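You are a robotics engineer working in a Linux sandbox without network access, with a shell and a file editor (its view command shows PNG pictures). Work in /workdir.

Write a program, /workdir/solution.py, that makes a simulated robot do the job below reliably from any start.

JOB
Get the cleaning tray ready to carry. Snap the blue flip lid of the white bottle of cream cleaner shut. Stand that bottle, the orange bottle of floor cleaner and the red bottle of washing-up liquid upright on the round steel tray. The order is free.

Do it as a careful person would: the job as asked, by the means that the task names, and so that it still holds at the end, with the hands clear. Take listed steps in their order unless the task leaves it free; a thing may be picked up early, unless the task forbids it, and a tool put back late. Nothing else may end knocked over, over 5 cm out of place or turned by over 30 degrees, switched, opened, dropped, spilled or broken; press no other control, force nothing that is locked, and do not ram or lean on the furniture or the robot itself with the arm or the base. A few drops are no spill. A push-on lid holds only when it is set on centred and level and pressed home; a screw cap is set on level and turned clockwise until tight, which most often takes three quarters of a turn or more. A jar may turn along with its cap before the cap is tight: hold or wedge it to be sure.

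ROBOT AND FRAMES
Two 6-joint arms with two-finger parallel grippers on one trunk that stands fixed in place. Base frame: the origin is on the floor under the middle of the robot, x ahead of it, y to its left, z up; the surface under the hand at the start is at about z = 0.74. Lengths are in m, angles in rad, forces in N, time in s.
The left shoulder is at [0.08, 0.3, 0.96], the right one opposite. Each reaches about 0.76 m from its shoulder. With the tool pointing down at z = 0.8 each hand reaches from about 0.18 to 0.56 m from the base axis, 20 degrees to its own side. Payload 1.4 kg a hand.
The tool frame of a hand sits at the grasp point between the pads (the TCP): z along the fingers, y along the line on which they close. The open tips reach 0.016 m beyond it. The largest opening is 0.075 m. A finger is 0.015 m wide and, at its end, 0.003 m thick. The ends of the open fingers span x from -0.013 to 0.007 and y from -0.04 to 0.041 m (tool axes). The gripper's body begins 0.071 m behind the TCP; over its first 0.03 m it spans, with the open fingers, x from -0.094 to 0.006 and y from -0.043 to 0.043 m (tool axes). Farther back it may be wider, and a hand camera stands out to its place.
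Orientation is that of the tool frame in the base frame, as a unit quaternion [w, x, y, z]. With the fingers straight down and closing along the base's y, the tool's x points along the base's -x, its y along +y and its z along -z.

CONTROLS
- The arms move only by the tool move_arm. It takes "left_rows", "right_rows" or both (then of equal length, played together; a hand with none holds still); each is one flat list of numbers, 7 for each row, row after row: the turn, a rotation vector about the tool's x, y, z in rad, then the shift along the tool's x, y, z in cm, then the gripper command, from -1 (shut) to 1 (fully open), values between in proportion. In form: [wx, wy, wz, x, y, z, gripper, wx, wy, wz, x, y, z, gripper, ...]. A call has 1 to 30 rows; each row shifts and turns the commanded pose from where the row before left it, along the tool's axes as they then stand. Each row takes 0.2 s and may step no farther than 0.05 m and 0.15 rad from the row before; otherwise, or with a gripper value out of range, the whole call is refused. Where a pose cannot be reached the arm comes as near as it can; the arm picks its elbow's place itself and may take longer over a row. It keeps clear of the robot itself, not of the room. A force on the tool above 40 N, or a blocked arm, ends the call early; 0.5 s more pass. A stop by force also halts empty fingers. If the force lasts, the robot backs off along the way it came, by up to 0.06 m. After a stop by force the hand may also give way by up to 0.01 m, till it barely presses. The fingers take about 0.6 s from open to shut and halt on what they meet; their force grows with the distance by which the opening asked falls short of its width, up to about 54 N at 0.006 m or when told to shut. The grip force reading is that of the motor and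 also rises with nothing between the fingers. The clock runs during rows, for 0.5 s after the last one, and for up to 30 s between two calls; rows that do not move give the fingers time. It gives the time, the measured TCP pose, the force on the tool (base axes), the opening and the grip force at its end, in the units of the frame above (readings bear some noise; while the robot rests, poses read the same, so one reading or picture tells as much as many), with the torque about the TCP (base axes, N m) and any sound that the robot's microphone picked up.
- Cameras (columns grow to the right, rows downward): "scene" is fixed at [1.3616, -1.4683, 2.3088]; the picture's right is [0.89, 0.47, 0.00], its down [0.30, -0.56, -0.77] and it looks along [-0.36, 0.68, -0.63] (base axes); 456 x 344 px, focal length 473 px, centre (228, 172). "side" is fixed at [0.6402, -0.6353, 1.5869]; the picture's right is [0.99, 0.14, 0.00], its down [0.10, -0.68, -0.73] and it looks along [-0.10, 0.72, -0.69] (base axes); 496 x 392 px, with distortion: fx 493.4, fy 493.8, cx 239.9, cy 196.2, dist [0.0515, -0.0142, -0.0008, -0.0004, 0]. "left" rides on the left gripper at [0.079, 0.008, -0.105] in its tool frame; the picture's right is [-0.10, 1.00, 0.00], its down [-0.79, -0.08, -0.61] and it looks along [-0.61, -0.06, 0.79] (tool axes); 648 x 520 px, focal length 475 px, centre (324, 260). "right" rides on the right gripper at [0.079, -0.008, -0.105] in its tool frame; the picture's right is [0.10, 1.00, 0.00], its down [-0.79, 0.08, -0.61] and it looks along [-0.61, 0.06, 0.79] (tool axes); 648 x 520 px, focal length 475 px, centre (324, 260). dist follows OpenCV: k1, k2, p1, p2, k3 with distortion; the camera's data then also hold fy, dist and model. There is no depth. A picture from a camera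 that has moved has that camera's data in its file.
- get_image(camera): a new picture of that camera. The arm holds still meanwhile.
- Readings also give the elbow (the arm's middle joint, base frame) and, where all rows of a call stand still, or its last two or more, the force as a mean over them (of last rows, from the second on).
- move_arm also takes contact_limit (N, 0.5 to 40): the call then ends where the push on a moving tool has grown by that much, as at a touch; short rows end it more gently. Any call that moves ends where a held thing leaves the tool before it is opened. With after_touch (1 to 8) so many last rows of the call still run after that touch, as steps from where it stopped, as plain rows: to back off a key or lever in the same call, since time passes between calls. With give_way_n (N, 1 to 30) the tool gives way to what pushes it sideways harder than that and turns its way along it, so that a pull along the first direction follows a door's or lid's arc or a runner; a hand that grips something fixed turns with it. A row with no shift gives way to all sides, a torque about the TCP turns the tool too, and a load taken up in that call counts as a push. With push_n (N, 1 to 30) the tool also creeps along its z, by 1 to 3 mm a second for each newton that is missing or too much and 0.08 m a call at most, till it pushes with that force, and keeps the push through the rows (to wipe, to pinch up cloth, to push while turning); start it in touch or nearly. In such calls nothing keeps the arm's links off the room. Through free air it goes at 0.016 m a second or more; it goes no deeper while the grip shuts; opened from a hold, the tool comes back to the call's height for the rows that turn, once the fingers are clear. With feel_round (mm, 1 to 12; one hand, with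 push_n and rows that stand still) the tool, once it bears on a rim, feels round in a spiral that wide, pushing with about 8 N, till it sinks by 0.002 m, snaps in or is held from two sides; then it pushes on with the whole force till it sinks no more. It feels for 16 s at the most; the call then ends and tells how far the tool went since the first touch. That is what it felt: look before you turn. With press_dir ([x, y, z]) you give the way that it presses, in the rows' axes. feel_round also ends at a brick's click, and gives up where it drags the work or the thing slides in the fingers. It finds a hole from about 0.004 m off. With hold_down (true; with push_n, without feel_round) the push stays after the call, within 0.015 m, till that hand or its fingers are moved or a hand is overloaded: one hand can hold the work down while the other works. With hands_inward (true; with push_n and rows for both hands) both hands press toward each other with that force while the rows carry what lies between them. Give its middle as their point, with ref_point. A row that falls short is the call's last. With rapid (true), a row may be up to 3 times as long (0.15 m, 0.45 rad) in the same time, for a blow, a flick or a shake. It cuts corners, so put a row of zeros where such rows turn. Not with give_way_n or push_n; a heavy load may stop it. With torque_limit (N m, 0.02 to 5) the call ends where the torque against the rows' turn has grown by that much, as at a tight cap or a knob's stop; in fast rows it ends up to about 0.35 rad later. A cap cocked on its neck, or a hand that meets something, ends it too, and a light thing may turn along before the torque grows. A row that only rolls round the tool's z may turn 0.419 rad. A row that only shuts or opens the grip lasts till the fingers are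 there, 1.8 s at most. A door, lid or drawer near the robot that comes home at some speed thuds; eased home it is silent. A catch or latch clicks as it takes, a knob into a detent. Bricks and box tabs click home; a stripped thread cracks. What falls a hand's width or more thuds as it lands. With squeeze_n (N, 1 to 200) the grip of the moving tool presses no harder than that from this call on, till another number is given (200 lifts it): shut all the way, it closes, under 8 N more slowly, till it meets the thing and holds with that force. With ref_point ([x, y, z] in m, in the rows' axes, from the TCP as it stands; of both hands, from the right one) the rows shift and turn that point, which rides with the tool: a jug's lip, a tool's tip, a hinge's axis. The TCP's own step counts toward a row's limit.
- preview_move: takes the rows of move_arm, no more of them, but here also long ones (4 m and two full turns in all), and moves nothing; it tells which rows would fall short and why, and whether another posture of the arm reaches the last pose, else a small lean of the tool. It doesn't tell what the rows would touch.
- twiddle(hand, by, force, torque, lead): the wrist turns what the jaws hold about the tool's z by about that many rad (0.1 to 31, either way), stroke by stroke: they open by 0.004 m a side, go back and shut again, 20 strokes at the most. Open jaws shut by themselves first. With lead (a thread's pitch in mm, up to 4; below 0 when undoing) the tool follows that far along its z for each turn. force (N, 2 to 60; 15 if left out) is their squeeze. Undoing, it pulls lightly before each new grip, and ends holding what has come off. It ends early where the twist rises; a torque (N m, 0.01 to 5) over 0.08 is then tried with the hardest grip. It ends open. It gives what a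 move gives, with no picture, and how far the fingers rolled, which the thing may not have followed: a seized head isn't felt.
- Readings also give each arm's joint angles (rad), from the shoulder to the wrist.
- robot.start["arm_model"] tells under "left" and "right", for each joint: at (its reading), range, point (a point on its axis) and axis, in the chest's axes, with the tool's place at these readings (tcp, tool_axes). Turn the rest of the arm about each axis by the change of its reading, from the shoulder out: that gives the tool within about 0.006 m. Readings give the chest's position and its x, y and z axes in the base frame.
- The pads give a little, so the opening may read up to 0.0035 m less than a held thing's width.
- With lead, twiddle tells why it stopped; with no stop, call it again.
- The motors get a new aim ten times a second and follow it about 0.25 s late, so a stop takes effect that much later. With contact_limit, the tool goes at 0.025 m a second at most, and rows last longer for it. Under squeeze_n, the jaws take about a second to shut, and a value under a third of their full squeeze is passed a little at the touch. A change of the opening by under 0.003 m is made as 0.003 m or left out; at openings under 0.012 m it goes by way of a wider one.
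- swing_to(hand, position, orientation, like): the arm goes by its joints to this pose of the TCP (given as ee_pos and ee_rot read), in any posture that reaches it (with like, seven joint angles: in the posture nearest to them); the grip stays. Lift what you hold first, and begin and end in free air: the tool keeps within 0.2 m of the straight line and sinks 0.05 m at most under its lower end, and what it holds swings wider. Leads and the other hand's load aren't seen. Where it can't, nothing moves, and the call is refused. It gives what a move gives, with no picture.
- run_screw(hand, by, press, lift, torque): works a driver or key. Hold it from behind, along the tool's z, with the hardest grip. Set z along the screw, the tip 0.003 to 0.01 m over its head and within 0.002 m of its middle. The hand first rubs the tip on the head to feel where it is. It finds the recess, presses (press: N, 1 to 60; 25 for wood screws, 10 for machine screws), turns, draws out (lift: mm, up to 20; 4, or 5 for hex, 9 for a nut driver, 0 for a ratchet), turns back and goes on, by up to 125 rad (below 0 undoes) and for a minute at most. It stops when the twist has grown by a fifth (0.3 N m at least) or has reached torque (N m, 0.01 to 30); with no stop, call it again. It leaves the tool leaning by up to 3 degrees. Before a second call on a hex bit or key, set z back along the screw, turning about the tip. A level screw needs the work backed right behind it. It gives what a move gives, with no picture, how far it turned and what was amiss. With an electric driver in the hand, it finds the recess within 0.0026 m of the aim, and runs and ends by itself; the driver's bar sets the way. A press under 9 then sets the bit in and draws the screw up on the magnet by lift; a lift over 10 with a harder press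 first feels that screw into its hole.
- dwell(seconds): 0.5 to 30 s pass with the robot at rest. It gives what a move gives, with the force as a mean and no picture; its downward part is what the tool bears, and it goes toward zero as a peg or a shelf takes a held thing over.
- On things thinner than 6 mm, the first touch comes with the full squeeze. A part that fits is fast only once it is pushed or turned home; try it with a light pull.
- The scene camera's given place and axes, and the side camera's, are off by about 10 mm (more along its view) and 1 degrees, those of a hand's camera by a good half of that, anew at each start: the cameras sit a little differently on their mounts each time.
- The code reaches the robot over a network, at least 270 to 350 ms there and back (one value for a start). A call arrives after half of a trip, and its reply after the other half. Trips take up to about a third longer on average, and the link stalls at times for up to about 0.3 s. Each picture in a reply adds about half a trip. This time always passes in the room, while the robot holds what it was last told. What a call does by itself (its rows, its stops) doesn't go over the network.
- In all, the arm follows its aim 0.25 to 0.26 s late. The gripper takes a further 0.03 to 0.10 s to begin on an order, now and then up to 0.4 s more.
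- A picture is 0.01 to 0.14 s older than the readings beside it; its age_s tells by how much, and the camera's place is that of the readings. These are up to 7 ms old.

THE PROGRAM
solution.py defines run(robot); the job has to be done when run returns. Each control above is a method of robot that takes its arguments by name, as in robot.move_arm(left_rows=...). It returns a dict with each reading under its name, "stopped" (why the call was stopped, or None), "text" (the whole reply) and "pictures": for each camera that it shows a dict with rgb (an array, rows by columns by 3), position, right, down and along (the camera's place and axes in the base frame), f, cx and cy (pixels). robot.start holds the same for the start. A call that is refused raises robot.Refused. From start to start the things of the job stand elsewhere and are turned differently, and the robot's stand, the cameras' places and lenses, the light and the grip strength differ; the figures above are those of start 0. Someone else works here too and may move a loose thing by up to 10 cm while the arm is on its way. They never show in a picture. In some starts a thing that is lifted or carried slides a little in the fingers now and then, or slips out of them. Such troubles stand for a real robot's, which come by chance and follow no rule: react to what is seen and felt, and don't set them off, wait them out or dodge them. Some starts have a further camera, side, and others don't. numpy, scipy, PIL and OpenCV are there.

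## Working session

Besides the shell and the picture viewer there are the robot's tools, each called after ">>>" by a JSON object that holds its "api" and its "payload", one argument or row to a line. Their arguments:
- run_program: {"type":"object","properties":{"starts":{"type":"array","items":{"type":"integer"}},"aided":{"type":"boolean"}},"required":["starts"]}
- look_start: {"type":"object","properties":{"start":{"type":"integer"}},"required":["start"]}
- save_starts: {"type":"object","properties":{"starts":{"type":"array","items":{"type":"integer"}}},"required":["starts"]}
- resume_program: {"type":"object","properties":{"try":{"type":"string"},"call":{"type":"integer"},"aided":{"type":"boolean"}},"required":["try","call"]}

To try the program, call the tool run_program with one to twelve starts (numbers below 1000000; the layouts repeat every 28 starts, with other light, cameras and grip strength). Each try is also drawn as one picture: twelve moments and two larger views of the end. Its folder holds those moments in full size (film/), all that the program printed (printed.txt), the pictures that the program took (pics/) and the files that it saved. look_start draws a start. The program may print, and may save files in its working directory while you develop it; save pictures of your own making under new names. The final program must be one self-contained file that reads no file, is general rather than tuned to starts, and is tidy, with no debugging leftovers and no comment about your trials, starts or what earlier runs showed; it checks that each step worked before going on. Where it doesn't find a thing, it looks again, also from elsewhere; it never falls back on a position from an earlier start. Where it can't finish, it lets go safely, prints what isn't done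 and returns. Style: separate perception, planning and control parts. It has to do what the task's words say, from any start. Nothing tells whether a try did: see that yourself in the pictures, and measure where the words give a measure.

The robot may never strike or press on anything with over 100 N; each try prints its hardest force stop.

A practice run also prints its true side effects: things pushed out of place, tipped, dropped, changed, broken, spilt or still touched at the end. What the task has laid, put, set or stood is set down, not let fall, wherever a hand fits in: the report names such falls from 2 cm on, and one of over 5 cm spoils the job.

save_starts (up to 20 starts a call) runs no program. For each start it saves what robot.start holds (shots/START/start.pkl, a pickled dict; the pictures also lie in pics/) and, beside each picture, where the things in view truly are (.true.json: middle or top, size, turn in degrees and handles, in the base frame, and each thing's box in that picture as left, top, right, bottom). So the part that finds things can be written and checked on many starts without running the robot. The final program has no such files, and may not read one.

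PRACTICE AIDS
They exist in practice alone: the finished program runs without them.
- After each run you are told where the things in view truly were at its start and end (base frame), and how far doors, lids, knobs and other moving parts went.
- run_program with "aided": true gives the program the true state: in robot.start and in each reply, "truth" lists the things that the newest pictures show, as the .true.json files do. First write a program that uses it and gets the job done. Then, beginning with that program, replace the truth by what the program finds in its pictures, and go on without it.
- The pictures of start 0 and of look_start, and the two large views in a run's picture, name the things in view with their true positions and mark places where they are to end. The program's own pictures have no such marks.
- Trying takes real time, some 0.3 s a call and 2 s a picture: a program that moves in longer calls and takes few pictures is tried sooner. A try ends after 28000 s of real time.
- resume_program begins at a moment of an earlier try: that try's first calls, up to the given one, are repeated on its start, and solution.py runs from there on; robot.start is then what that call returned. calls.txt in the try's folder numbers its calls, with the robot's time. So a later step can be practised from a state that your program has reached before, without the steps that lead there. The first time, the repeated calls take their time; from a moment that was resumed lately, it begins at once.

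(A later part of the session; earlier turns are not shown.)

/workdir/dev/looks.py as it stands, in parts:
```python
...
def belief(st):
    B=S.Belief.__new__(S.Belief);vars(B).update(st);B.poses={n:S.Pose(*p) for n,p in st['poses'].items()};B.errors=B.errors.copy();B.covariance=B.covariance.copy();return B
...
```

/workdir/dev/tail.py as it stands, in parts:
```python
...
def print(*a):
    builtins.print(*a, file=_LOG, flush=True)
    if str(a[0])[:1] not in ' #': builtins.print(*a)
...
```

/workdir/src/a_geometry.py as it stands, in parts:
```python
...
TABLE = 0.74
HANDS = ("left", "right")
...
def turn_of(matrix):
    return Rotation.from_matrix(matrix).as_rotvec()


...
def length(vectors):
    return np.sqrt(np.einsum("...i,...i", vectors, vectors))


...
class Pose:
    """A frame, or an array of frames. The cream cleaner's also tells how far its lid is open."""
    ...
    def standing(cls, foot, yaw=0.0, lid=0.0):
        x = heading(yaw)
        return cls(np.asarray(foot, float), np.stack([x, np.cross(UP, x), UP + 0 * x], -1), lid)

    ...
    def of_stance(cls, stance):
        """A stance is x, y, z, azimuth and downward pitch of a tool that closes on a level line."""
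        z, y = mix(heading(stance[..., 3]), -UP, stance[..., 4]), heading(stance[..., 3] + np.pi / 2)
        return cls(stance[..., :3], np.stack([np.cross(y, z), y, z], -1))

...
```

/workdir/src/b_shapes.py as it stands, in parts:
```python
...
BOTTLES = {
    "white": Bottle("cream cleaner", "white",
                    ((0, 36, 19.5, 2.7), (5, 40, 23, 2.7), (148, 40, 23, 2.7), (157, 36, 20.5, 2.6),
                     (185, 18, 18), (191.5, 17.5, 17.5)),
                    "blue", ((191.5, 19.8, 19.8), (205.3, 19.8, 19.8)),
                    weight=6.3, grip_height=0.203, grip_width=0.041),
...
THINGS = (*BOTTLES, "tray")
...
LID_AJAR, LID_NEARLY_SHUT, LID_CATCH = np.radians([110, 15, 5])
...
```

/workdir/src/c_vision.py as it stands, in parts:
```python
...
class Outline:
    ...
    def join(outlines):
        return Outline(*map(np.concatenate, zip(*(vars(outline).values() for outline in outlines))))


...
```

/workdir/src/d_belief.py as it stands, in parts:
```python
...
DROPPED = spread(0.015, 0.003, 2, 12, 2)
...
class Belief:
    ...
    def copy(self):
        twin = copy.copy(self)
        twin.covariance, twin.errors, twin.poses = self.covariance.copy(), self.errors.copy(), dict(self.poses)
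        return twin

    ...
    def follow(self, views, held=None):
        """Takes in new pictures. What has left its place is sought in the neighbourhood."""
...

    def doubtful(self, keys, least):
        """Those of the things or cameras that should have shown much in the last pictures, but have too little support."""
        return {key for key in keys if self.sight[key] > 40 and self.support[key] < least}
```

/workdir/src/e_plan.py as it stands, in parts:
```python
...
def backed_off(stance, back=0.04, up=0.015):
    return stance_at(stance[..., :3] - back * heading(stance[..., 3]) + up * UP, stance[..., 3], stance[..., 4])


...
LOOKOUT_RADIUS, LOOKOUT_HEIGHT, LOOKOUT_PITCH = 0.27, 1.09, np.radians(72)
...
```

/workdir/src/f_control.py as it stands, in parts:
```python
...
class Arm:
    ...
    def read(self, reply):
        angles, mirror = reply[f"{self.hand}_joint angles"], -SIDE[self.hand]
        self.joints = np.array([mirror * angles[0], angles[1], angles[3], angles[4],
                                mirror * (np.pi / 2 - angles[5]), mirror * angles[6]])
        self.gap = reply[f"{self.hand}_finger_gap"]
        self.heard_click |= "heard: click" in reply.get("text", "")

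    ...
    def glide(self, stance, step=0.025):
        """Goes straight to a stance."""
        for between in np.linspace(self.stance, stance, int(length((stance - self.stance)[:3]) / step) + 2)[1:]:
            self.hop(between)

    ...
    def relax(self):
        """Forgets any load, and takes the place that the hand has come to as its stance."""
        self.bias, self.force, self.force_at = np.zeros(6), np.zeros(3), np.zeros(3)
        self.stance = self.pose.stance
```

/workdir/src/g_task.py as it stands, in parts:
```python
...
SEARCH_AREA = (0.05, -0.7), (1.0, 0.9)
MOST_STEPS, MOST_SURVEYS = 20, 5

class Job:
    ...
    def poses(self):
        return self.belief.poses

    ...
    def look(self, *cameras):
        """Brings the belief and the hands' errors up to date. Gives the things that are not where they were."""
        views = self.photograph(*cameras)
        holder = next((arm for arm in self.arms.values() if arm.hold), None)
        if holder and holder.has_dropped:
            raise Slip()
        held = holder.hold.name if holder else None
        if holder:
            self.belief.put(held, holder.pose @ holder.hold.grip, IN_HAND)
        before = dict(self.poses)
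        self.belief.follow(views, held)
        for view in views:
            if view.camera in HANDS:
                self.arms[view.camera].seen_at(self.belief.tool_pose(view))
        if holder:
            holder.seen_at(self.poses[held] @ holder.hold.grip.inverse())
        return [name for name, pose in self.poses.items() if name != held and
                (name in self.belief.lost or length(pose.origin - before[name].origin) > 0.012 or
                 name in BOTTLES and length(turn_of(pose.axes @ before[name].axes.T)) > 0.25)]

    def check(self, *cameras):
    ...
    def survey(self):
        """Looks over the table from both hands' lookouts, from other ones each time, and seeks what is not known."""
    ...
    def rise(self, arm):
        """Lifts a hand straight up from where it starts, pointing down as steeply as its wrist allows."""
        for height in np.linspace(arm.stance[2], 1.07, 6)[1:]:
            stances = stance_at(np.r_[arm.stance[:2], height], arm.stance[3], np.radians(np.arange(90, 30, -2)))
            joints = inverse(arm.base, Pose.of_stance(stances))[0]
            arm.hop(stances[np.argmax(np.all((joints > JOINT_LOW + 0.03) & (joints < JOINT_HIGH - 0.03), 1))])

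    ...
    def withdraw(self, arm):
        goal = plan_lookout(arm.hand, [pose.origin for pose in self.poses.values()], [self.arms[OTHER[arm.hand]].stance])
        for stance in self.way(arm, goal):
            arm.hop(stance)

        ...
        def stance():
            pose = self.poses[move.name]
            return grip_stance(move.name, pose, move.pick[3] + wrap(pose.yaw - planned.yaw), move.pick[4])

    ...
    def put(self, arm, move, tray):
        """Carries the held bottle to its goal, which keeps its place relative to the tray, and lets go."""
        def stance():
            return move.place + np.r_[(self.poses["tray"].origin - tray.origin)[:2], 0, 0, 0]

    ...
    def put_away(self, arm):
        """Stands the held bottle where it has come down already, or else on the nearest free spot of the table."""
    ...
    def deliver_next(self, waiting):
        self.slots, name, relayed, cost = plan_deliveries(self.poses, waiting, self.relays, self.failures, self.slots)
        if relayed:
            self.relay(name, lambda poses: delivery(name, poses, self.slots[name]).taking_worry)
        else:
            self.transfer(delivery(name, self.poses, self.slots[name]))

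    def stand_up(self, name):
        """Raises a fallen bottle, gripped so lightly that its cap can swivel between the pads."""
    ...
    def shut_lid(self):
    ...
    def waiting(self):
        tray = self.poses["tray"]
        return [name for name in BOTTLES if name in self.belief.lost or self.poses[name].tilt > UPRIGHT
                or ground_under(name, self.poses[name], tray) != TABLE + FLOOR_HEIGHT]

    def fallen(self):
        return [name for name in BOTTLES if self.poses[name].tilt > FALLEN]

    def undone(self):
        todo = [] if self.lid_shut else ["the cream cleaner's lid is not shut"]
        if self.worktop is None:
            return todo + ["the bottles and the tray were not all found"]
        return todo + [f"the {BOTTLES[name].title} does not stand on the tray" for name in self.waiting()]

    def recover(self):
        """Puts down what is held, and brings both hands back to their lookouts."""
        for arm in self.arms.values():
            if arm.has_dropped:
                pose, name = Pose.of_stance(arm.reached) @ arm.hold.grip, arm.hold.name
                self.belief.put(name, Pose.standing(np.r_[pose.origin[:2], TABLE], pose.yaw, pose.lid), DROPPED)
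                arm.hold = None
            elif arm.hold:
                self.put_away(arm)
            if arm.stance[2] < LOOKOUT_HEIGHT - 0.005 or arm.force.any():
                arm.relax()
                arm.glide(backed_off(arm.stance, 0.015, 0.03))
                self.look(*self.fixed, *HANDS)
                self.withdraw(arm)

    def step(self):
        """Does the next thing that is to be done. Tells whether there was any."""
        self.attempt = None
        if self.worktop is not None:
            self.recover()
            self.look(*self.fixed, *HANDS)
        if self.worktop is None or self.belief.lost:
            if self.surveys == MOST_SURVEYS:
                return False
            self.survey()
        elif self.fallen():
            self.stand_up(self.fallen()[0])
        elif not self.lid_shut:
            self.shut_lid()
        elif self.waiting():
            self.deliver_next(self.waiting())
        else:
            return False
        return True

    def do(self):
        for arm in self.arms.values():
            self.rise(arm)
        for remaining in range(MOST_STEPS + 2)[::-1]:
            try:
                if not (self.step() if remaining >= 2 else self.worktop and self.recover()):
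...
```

```bash
cd /workdir; python - <<'E'
def sub(f,a,b,n=1):
    s=open(f).read(); assert s.count(a)>=1,(f,a); assert n==0 or s.count(a)==n,(f,a,s.count(a)); open(f,'w').write(s.replace(a,b))
f='src/g_task.py'
sub(f,'''        before = dict(self.poses)
        self.belief.follow(views, held)''','''        before = self.belief.copy()
        self.belief.follow(views, held)''')
sub(f,'''        return [name for name, pose in self.poses.items() if name != held and
                (name in self.belief.lost or length(pose.origin - before[name].origin) > 0.012 or
                 name in BOTTLES and length(turn_of(pose.axes @ before[name].axes.T)) > 0.25)]
''','''        return [name for name in THINGS if name != held and self.belief.has_moved(name, before)]
''')
sub('src/d_belief.py','''    def doubtful(self, keys, least):''','''    def has_moved(self, name, earlier):
        now, then = self.poses[name], earlier.poses[name]
        return (name in self.lost - earlier.lost or length(now.origin - then.origin) > 0.012
                or name in BOTTLES and length(turn_of(now.axes @ then.axes.T)) > 0.25)

    def doubtful(self, keys, least):''')
s=open(f).read(); a=s.index('    def recover(self):')
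s=s[:a]+'''    def recover(self):
        """Puts down what is held, and brings both hands up and away from the things."""
        for arm in self.arms.values():
            if arm.has_dropped:
                pose, name = Pose.of_stance(arm.reached) @ arm.hold.grip, arm.hold.name
                self.belief.put(name, Pose.standing(np.r_[pose.origin[:2], TABLE], pose.yaw, pose.lid), DROPPED)
                arm.hold = None
            elif arm.hold:
                self.put_away(arm)
            if arm.stance[2] > LOOKOUT_HEIGHT - 0.005 and not arm.force.any():
                continue
            if self.worktop is None:
                self.rise(arm)
            else:
                arm.relax()
                arm.glide(backed_off(arm.stance, 0.015, 0.03))
                self.look(*self.fixed, *HANDS)
                self.withdraw(arm)

    def step(self):
        """Does the next thing that is to be done. Tells whether there was any."""
        self.recover()
        if self.worktop is not None:
            self.look(*self.fixed, *HANDS)
            self.lid_shut &= self.poses["white"].lid < LID_NEARLY_SHUT
        if self.worktop is None or self.belief.lost:
            if self.surveys == MOST_SURVEYS:
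                return False
            self.survey()
        elif self.fallen():
            self.stand_up(self.fallen()[0])
        elif not self.lid_shut:
            self.shut_lid()
        elif self.waiting():
            self.deliver_next(self.waiting())
        else:
            return False
        return True

    def try_to(self, action):
        """Runs an action and notes what goes wrong in it. Tells whether anything is left to do."""
        self.attempt = None
        try:
            return action()
        except Trouble as trouble:
            print(f"Trouble: {trouble}.")
            if self.attempt and not isinstance(trouble, Slip):
                self.failures.append(self.attempt)
            return True

    def do(self):
        for action, tries in ((self.step, MOST_STEPS), (self.recover, MOST_RECOVERIES)):
            for _ in range(tries):
                if not self.try_to(action):
                    break
        print(f"Not done: {'; '.join(self.undone())}." if self.undone() else "Done.")


def run(robot):
    Job(robot).do()
'''
s=s.replace('MOST_STEPS, MOST_SURVEYS = 20, 5','MOST_STEPS, MOST_SURVEYS, MOST_RECOVERIES = 24, 6, 3')
open(f,'w').write(s)
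E
cat src/[a-g]_*.py | awk 'length>120{print FILENAME": "NR": "length}' | wc -l; awk 'length>120{print FILENAME":"FNR": "$0}' src/*.py; sed -n 80,140p dev/mock.py; python -m pyflakes --version 2>&1 | head -1
```

```text
26
src/c_vision.py:45:         self.told_position, self.told_axes = np.array(picture["position"], float), Rotation.from_matrix(axes).as_matrix()
src/d_belief.py:33: # A hand's error: lasting offsets of its joints, its sag and its tool, then a shift and a turn that change with the posture.
src/d_belief.py:86:             kept, part = np.exp(-0.7 * length(state.joints - self.postures[hand])), slice(self.block[hand].stop - 6, self.block[hand].stop)
src/d_belief.py:241:         areas = dict.fromkeys(THINGS, area) if area else {name: around(self.poses[name], STRAY) for name in sorted(self.lost)}
src/d_belief.py:286:         """Those of the things or cameras that should have shown much in the last pictures, but have too little support."""
src/e_plan.py:89:                      + worry(gap_to_shelf(spheres) - 0.01, 0.03) + worry(length(tool.place(HAND_CAMERA) - base) - 0.105, 0.05))
src/e_plan.py:190:         self.place_worry = own + 0.05 * wrap(place_azimuth - bearing(base, goal.origin)) ** 2 + 0.1 * (pitch - 0.35) ** 2
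src/e_plan.py:206:         return worry(gap_to_bottle(other, pose, self.spheres), 0.02) + worry(gap_to_bottle(other, pose, self.footprint), comfort)
src/e_plan.py:226:     side, swivel, pitch = (grid.ravel() for grid in np.meshgrid((-1, 1), np.linspace(-1.2, 1.2, 17), np.linspace(0, STEEPEST_GRIP, 7)))
src/e_plan.py:235:         direct = move.pick_worry + distrust(failures, move.side, move.pick) + sum(move.pick_crowding[other] for other in standing)
src/e_plan.py:243:         after = {(name, other): moves[name].crowding(other, moves[other].goal) for name, other in pairs if other in moves}
src/e_plan.py:276:         pick, place = bearing(base_of(side), poses[name].origin) + pick_swivel, bearing(base_of(side), foot) + place_swivel
src/e_plan.py:277:         return Transfer(name, poses, side, Pose.standing(foot, poses[name].yaw + place - pick, poses[name].lid), pick, place, pitch)
src/e_plan.py:284:     genes, least = evolve(cost, np.r_[worktop.low, -1.2, -1.2, 0, -1], np.r_[worktop.high, 1.2, 1.2, STEEPEST_GRIP, 1], 120, 100)
src/e_plan.py:343:         (centres, radii), own = reach_out(base_of(raising.side), stances, bottle.grip_width + OPEN_TO_TAKE, bottle.weight / 2)
src/e_plan.py:393:     for point, load in ((behind_lid(bottle.lid, up=0.035), 0), (behind_lid(bottle.lid), 0), (on_lid(0), -HARDEST_PRESS)):
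src/e_plan.py:395:         total = total + own + sum(worry(gap_to_bottle(other, poses[other], spheres), 0.025) for other in ("orange", "red"))
src/e_plan.py:416:     return stance_at(BASE[hand] * [1, 1, 0] + LOOKOUT_RADIUS * heading(azimuth) + LOOKOUT_HEIGHT * UP, azimuth, LOOKOUT_PITCH)
src/e_plan.py:424:                key=lambda stance: abs(stance[3] - wanted) + 50 * worry(gap_to_idle_arm(stance, hand, spheres).min(), 0.07))
src/e_plan.py:446:                     and strain.max() < max(strain[0], strain[-1]) + 0.2 and not (self.held and genes[2::5].max() > 0.015)):
src/e_plan.py:459:         return Pose.standing(stances[..., :3] - BOTTLES[self.held].grip_height * UP, pose.yaw + stances[..., 3] - self.start[3])
src/e_plan.py:488:             price = price + 30 * height + 60 * genes[:, 2::5].max(1, keepdims=True) + 3 * worry(self.worktop.inset(stances) + 0.05, 0.05)
src/f_control.py:77:             self.bias = (self.bias + 0.5 * (joints - self.joints)).clip(JOINT_LOW - ahead, JOINT_HIGH - ahead).clip(-0.08, 0.08)
src/g_task.py:108:         goal = plan_lookout(arm.hand, [pose.origin for pose in self.poses.values()], [self.arms[OTHER[arm.hand]].stance])
src/g_task.py:241:         """Pushes the lid over as far as its catch. Goes back the same way if the bottle leans or the lid stays behind."""
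src/g_task.py:277:             return self.relay("white", lambda poses: np.minimum(*(pressing_worry(poses, (), side, 0.0, 0.75) for side in (-1, 1))))
    def get_image(s,camera):
        s.tick();p=dict(s.cams[camera])
        if camera in S.HANDS:
            c=s.tool(camera)@s.mount[camera];p.update(position=c.origin,right=c.axes[:,0],down=c.axes[:,1],along=c.axes[:,2])
        v=S.View(camera,p,{});im=np.full((*v.size[::-1],3),(120,140,110),np.uint8)
        def fill(pts,col):
            if v.depth(pts).min()>.01:cv2.fillConvexPoly(im,np.rint(np.clip(S.Polygon(v,pts).corners,-9e3,9e3)*16).astype(np.int32),col,cv2.LINE_AA,4)
        for r,col in zip(S.TRAY_RINGS,((70,70,75),(150,140,140))):fill(s.P['tray'].place(r),col)
        for n in sorted(S.BOTTLES,key=lambda n:-S.length((s.P[n].origin-v.position)[:2])):
            for pcs,paint in ((S.BODY_PIECES[n],S.BOTTLES[n].paint),(S.CAP_PIECES[n]+(S.lid_pieces(s.P[n].lid) if n=='white' else []),S.BOTTLES[n].cap_paint)):
                for pc in pcs:fill(s.P[n].place(pc),COL[paint])
        if camera in S.HANDS:
            for pc in S.finger_pieces(s.gap[camera]):fill(s.tool(camera).place(pc),(25,25,25))
        p['rgb']=im;s.im=im;return dict(pictures={camera:p})
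    def verdict(s):
        T=s.P['tray'];ok=s.P['white'].lid==0 and all(s.P[n].tilt<.1 and S.radial_span(n,s.P[n],T)[1]<.112 for n in S.BOTTLES) and not s.held
        return f"{'OK' if ok else 'FAIL'} calls {s.n} {s.notes}"
def shove(name,call,d,turn=0):
    def e(m):
        if m.n>=call and not (m.held and m.held[1]==name):p=m.P[name];m.P[name]=S.Pose.standing(p.origin+[*d,0],p.yaw+turn,p.lid);m.note(f'moved {name}');return True
    return e
def lying(n,p,az,shift=(0,0)):
    z=S.heading(az);x=S.heading(az+np.pi/2);w=S.PROFILES[n][2][0]
    return S.Pose(np.array([p.origin[0]+shift[0],p.origin[1]+shift[1],.74+w]),np.stack([x,np.cross(z,x),z],1),p.lid)
def slip(after,name=None,fall=None):
    def e(m):
        if m.held and m.since>=after and name in (None,m.held[1]):
            h,n,_=m.held;p=m.P[n];m.held=None;m.gap[h]=0;m.solve(h);m.note(f'slip {n}')
            m.P[n]=S.Pose.standing([*p.origin[:2],m.ground(p.origin)],p.yaw,p.lid) if fall is None else lying(n,p,fall);return True
    return e
def play(k,events=(),side=True,tag=''):
    m=Mock(k,events,side);msgs=[];S.print=lambda *a:msgs.append(f'{m.n} {a[0]}');t=time.time();S.run(m);print(f'{k:02d}{tag}',m.verdict(),msgs,f'{time.time()-t:.0f}s',flush=True);return m
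if __name__=='__main__':
    for args in eval(sys.argv[3])[int(sys.argv[1])::int(sys.argv[2])]: play(*args)
python3.13: No module named pyflakes
```

```bash
cd /workdir && cat build.sh && wc -l src/*.py && awk 'length>120{print FILENAME":"FNR": "$0}' src/*.py
```

```text
#!/bin/bash
cd /workdir; cat src/[a-g]_*.py > solution.py; [ "$1" = final ] || cat dev/tail.py ${1:+dev/$1} >> solution.py; python -m py_compile solution.py && wc -l solution.py
  150 src/a_geometry.py
  122 src/b_shapes.py
  322 src/c_vision.py
  287 src/d_belief.py
  489 src/e_plan.py
  112 src/f_control.py
  373 src/g_task.py
 1855 total
src/c_vision.py:45:         self.told_position, self.told_axes = np.array(picture["position"], float), Rotation.from_matrix(axes).as_matrix()
src/d_belief.py:33: # A hand's error: lasting offsets of its joints, its sag and its tool, then a shift and a turn that change with the posture.
src/d_belief.py:86:             kept, part = np.exp(-0.7 * length(state.joints - self.postures[hand])), slice(self.block[hand].stop - 6, self.block[hand].stop)
src/d_belief.py:241:         areas = dict.fromkeys(THINGS, area) if area else {name: around(self.poses[name], STRAY) for name in sorted(self.lost)}
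src/d_belief.py:286:         """Those of the things or cameras that should have shown much in the last pictures, but have too little support."""
src/e_plan.py:89:                      + worry(gap_to_shelf(spheres) - 0.01, 0.03) + worry(length(tool.place(HAND_CAMERA) - base) - 0.105, 0.05))
src/e_plan.py:190:         self.place_worry = own + 0.05 * wrap(place_azimuth - bearing(base, goal.origin)) ** 2 + 0.1 * (pitch - 0.35) ** 2
src/e_plan.py:206:         return worry(gap_to_bottle(other, pose, self.spheres), 0.02) + worry(gap_to_bottle(other, pose, self.footprint), comfort)
src/e_plan.py:226:     side, swivel, pitch = (grid.ravel() for grid in np.meshgrid((-1, 1), np.linspace(-1.2, 1.2, 17), np.linspace(0, STEEPEST_GRIP, 7)))
src/e_plan.py:235:         direct = move.pick_worry + distrust(failures, move.side, move.pick) + sum(move.pick_crowding[other] for other in standing)
src/e_plan.py:243:         after = {(name, other): moves[name].crowding(other, moves[other].goal) for name, other in pairs if other in moves}
src/e_plan.py:276:         pick, place = bearing(base_of(side), poses[name].origin) + pick_swivel, bearing(base_of(side), foot) + place_swivel
src/e_plan.py:277:         return Transfer(name, poses, side, Pose.standing(foot, poses[name].yaw + place - pick, poses[name].lid), pick, place, pitch)
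src/e_plan.py:284:     genes, least = evolve(cost, np.r_[worktop.low, -1.2, -1.2, 0, -1], np.r_[worktop.high, 1.2, 1.2, STEEPEST_GRIP, 1], 120, 100)
src/e_plan.py:343:         (centres, radii), own = reach_out(base_of(raising.side), stances, bottle.grip_width + OPEN_TO_TAKE, bottle.weight / 2)
src/e_plan.py:393:     for point, load in ((behind_lid(bottle.lid, up=0.035), 0), (behind_lid(bottle.lid), 0), (on_lid(0), -HARDEST_PRESS)):
src/e_plan.py:395:         total = total + own + sum(worry(gap_to_bottle(other, poses[other], spheres), 0.025) for other in ("orange", "red"))
src/e_plan.py:416:     return stance_at(BASE[hand] * [1, 1, 0] + LOOKOUT_RADIUS * heading(azimuth) + LOOKOUT_HEIGHT * UP, azimuth, LOOKOUT_PITCH)
src/e_plan.py:424:                key=lambda stance: abs(stance[3] - wanted) + 50 * worry(gap_to_idle_arm(stance, hand, spheres).min(), 0.07))
src/e_plan.py:446:                     and strain.max() < max(strain[0], strain[-1]) + 0.2 and not (self.held and genes[2::5].max() > 0.015)):
src/e_plan.py:459:         return Pose.standing(stances[..., :3] - BOTTLES[self.held].grip_height * UP, pose.yaw + stances[..., 3] - self.start[3])
src/e_plan.py:488:             price = price + 30 * height + 60 * genes[:, 2::5].max(1, keepdims=True) + 3 * worry(self.worktop.inset(stances) + 0.05, 0.05)
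src/f_control.py:77:             self.bias = (self.bias + 0.5 * (joints - self.joints)).clip(JOINT_LOW - ahead, JOINT_HIGH - ahead).clip(-0.08, 0.08)
src/g_task.py:108:         goal = plan_lookout(arm.hand, [pose.origin for pose in self.poses.values()], [self.arms[OTHER[arm.hand]].stance])
src/g_task.py:241:         """Pushes the lid over as far as its catch. Goes back the same way if the bottle leans or the lid stays behind."""
src/g_task.py:277:             return self.relay("white", lambda poses: np.minimum(*(pressing_worry(poses, (), side, 0.0, 0.75) for side in (-1, 1))))
```

```bash
cd /workdir && cat src/a_*.py src/b_*.py
```

```text
import copy
import itertools
from dataclasses import dataclass, replace

import cv2
import numpy as np
from scipy.linalg import block_diag
from scipy.optimize import least_squares
from scipy.spatial.transform import Rotation

# ======================================================================================
# Geometry and kinematics
# ======================================================================================

UP = np.array([0.0, 0.0, 1.0])
TABLE = 0.74
HANDS = ("left", "right")
SIDE = {"left": 1, "right": -1}
OTHER = {"left": "right", "right": "left"}
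BASE = {hand: np.array([0.06, 0.3 * SIDE[hand], 0.96]) for hand in HANDS}

UPPER_ARM, FOREARM, FOREARM_KINK = 0.264, np.hypot(0.245, 0.06), np.arctan2(0.06, 0.245)
SHOULDER_OFFSET, WRIST_LINK, TCP_ALONG, TCP_ACROSS = 0.02, 0.074, 0.1663, 0.044
JOINT_LOW = np.array([-2.5, -1.535, 0.30, -1.535, -1.53, -1.92])
JOINT_HIGH = np.array([2.5, 2.059, 3.054, 1.535, 1.53, 1.92])
STIFFNESS = np.array([80.0, 80.0, 80.0, 10.0, 10.0, 10.0])   # N m per rad
FULL_GAP, TIP_REACH = 0.075, 0.016


def turn(vector):
    return cv2.Rodrigues(np.asarray(vector, float))[0]


def turn_of(matrix):
    return Rotation.from_matrix(matrix).as_rotvec()


def wrap(angle, period=2 * np.pi):
    return (angle + period / 2) % period - period / 2


def length(vectors):
    return np.sqrt(np.einsum("...i,...i", vectors, vectors))


def dot(a, b):
    return (a * b).sum(-1)


def ramp(value, zero_at, one_at):
    return np.clip((value - zero_at) / (one_at - zero_at), 0, 1)


def heading(azimuth):
    return np.stack([np.cos(azimuth), np.sin(azimuth), np.zeros_like(azimuth)], -1)


def azimuth_of(vector):
    return np.arctan2(vector[..., 1], vector[..., 0])


def mix(a, b, angle):
    """The unit vector a turned by the angle toward the unit vector b."""
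    return a * np.cos(angle)[..., None] + b * np.sin(angle)[..., None]


@dataclass(frozen=True)
class Pose:
    """A frame, or an array of frames. The cream cleaner's also tells how far its lid is open."""
    origin: np.ndarray
    axes: np.ndarray
    lid: float = 0.0

    @classmethod
    def standing(cls, foot, yaw=0.0, lid=0.0):
        x = heading(yaw)
        return cls(np.asarray(foot, float), np.stack([x, np.cross(UP, x), UP + 0 * x], -1), lid)

    @classmethod
    def of_stance(cls, stance):
        """A stance is x, y, z, azimuth and downward pitch of a tool that closes on a level line."""
        z, y = mix(heading(stance[..., 3]), -UP, stance[..., 4]), heading(stance[..., 3] + np.pi / 2)
        return cls(stance[..., :3], np.stack([np.cross(y, z), y, z], -1))

    @property
    def stance(self):
        azimuth = azimuth_of(self.axes[:, 1]) - np.pi / 2
        return np.r_[self.origin, wrap(azimuth), np.arctan2(-self.axes[2, 2], self.axes[:, 2] @ heading(azimuth))]

    @property
    def yaw(self):
        return azimuth_of(self.axes[..., 0])

    @property
    def tilt(self):
        return np.arccos(np.clip(self.axes[2, 2], -1, 1))

    def place(self, points):
        points = np.asarray(points)
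        return (self.origin[..., None, :] if points.ndim > 1 else self.origin) + points @ np.swapaxes(self.axes, -1, -2)

    def inverse(self):
        return Pose(-self.origin @ self.axes, self.axes.T)

    def __matmul__(self, other):
        return Pose(self.place(other.origin), self.axes @ other.axes, other.lid)


def forward(base, q):
    """The tool's pose, and a point on and the direction of each joint's axis."""
    q = np.moveaxis(np.asarray(q, float), -1, 0)
    out, across = heading(q[0]), heading(q[0] + np.pi / 2)
    upper = np.pi / 2 - q[1]
    shoulder = base + SHOULDER_OFFSET * out
    elbow = shoulder + UPPER_ARM * mix(out, UP, upper)
    wrist = elbow + FOREARM * mix(out, UP, upper - q[2] + FOREARM_KINK)
    link = mix(out, UP, upper - q[2] - q[3])
    under = np.cross(across, link)
    hub = wrist + WRIST_LINK * link
    z = mix(link, across, q[4])
    x = mix(under, np.cross(z, under), q[5])
    tool = Pose(hub + TCP_ALONG * z + TCP_ACROSS * x, np.stack([x, np.cross(z, x), z], -1))
    return (tool, np.stack([base + 0 * out, shoulder, elbow, wrist, hub, hub], -2),
            np.stack([UP + 0 * out, across, across, across, -under, z], -2))


def inverse(base, tool):
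    """Joint angles for a tool pose, and how much farther the arm could reach (m, below 0 where it falls short)."""
    x, z = tool.axes[..., 0], tool.axes[..., 2]
    hub = tool.origin - TCP_ALONG * z - TCP_ACROSS * x - base
    azimuth = azimuth_of(hub)
    out, across = heading(azimuth), heading(azimuth + np.pi / 2)
    rise = np.arctan2(z[..., 2], dot(z, out))
    link = mix(out, UP, rise)
    wrist = hub - WRIST_LINK * link
    far, high = dot(wrist, out) - SHOULDER_OFFSET, wrist[..., 2]
    cosine = (far ** 2 + high ** 2 - UPPER_ARM ** 2 - FOREARM ** 2) / (2 * UPPER_ARM * FOREARM)
    bend = np.arccos(np.clip(cosine, -1, np.cos(JOINT_LOW[2] - FOREARM_KINK)))
    upper = np.arctan2(high, far) + np.arctan2(FOREARM * np.sin(bend), UPPER_ARM + FOREARM * np.cos(bend))
    under = np.cross(across, link)
    joints = np.stack([azimuth, np.pi / 2 - upper, FOREARM_KINK + bend, wrap(upper - bend - FOREARM_KINK - rise),
                       np.arcsin(np.clip(dot(z, across), -1, 1)),
                       np.arctan2(dot(x, np.cross(z, under)), dot(x, under))], -1)
    return joints, UPPER_ARM + FOREARM - np.hypot(far, high)


def lead_for(base, joints, force, at=(0.0, 0.0, 0.0)):
    """How far the soft joints must be commanded ahead to exert the force at a point of the tool."""
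    tool, points, directions = forward(base, joints)
    return dot(directions, np.cross(tool.place(at)[..., None, :] - points, force)) / STIFFNESS


# ======================================================================================
# Shapes
# ======================================================================================

AROUND = np.linspace(0, 2 * np.pi, 32, endpoint=False)


def ring(height, half_length, half_width, squareness=2.0):
    """Points of a level superellipse."""
    c, s = np.cos(AROUND), np.sin(AROUND)
    radius = (np.abs(c) ** squareness + np.abs(s) ** squareness) ** (-1 / squareness)
    return np.stack([half_length * radius * c, half_width * radius * s, height + 0 * c], 1)


def loft(sections):
    """Convex pieces between successive rings, given in mm as (height, half length, half width)."""
    rings = [ring(z / 1000, a / 1000, b / 1000, *rest) for z, a, b, *rest in sections]
    return [np.vstack(pair) for pair in zip(rings, rings[1:])]


def box(xs, ys, zs):
    return np.array(list(itertools.product(xs, ys, zs)), float)


@dataclass(frozen=True)
class Bottle:
    title: str
    paint: str
    body: tuple          # sections from the foot up
    cap_paint: str
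    cap: tuple
    weight: float        # N
    grip_height: float   # of the TCP over the foot
    grip_width: float

    @property
    def hallmark(self):
        return self.cap_paint if self.paint == "white" else self.paint

    @property
    def half_length(self):
        return self.body[1][1] / 1000

    @property
    def half_width(self):
        return self.body[1][2] / 1000


BOTTLES = {
    "white": Bottle("cream cleaner", "white",
                    ((0, 36, 19.5, 2.7), (5, 40, 23, 2.7), (148, 40, 23, 2.7), (157, 36, 20.5, 2.6),
                     (185, 18, 18), (191.5, 17.5, 17.5)),
                    "blue", ((191.5, 19.8, 19.8), (205.3, 19.8, 19.8)),
                    weight=6.3, grip_height=0.203, grip_width=0.041),
    "orange": Bottle("floor cleaner", "orange",
                     ((0, 45, 26.5, 2.7), (5.5, 49.7, 31, 2.7), (158, 49.7, 31, 2.7), (168, 47, 28.5, 2.7),
                      (218.5, 17.6, 17.6), (228.5, 17.6, 17.6)),
                     "orange", ((228.5, 19.9, 19.9), (251.3, 19.4, 19.4)),
                     weight=10.5, grip_height=0.241, grip_width=0.039),
    "red": Bottle("washing-up liquid", "red",
                  ((0, 34, 20.3, 2.6), (5.5, 38.7, 24.7, 2.6), (49, 38.7, 24.7, 2.6), (77, 34, 21.2, 2.6),
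                   (103, 38.7, 24.7, 2.6), (130, 38.7, 24.7, 2.6), (141, 34.4, 22.2, 2.4), (195.4, 11.6, 11.6)),
                  "white", ((195.4, 15.1, 15.1), (210.8, 15.1, 15.1), (210.9, 10.3, 10.3), (225, 8.8, 8.8)),
                  weight=5.4, grip_height=0.206, grip_width=0.030),
}
THINGS = (*BOTTLES, "tray")

LID_PIVOT = np.array([0.0, 0.02, 0.207])   # in the white bottle's frame; the hinge runs along x
LID_TOP = 0.2157
LID_AJAR, LID_NEARLY_SHUT, LID_CATCH = np.radians([110, 15, 5])
LID_PIECES = [*loft(((206.5, 19.7, 19.7), (215.7, 19.2, 19.2))),
              box((-0.0065, 0.0065), (-0.023, -0.015), (0.208, 0.21))]

TRAY_RADIUS, TRAY_HEIGHT, FLOOR_RADIUS, FLOOR_HEIGHT = 0.15, 0.044, 0.098, 0.004
TRAY_RINGS = ring(TRAY_HEIGHT, TRAY_RADIUS, TRAY_RADIUS), ring(FLOOR_HEIGHT, FLOOR_RADIUS, FLOOR_RADIUS)

SHELF_CORNER = np.array([0.16, 0.433, 0.857])   # of the trunk that carries the arms

FINGER_SECTIONS = ((16, -5.4, 2.5), (-11, -26, 7.3), (-60, -56, 27.5))   # mm: z, top x, thickness
FINGER_UNDERSIDE = 0.007
HAND_CAMERA = np.array([0.079, 0.0, -0.108])
FINGER_SPHERES = 16   # so many of a hand's spheres cover its fingers
PALM = box((-0.094, 0.007), (-0.06, 0.06), (-0.085, -0.058))


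def lid_pieces(angle):
    return [LID_PIVOT + (piece - LID_PIVOT) @ turn([-angle, 0, 0]).T for piece in LID_PIECES]


def finger_pieces(gap):
    """Tip and root of both fingers in the tool frame."""
    pieces = []
    for side in (-1, 1):
        cuts = [box((FINGER_UNDERSIDE, top / 1000), side * (gap / 2 + np.array([0, thick / 1000])), [z / 1000])
                for z, top, thick in FINGER_SECTIONS]
        pieces += [np.vstack(pair) for pair in zip(cuts, cuts[1:])]
    return pieces


def tool_spheres(gap):
    """Spheres (x, y, z, radius in the tool frame) that cover the hand. The fingers come first."""
    spheres = []
    for x, y, z, radius in ((0.0, 0.0, 0.009, 0.007), (-0.002, 0.0, -0.008, 0.009), (-0.017, 0.001, -0.012, 0.011),
                            (-0.007, 0.006, -0.028, 0.013), (-0.035, 0.005, -0.03, 0.014),
                            (-0.009, 0.012, -0.05, 0.017), (-0.042, 0.012, -0.05, 0.02), (-0.076, 0.012, -0.053, 0.02)):
        spheres += [(x, side * (gap / 2 + y), z, radius) for side in (-1, 1)]
    spheres += [(x, y, -0.075, 0.022) for x in (-0.013, -0.075) for y in (-0.032, 0, 0.032)]
    spheres += [(-TCP_ACROSS, 0, z, 0.038) for z in (-0.1, -0.135, -0.17)]
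    spheres += [(0.005, 0, -0.105, 0.016), (0.03, 0, -0.105, 0.018), (0.055, 0, -0.105, 0.018), (*HAND_CAMERA, 0.028)]
    return np.array(spheres)


def arm_spheres(base, joints, gap):
    """Centres and radii of spheres that cover a hand and its arm."""
    tool, points, _ = forward(base, joints)
    hand = tool_spheres(gap)
    shoulder, elbow, wrist, hub = (points[..., k, None, :] for k in (1, 2, 3, 4))
    links = [start + np.linspace(0, 1, count + 1)[1:, None] * (end - start)
             for start, end, count in ((shoulder, elbow, 6), (elbow, wrist, 6), (wrist, hub, 2))]
    return np.concatenate([tool.place(hand[:, :3]), *links], -2), np.r_[hand[:, 3], [0.045] * 12, [0.04] * 2]
```

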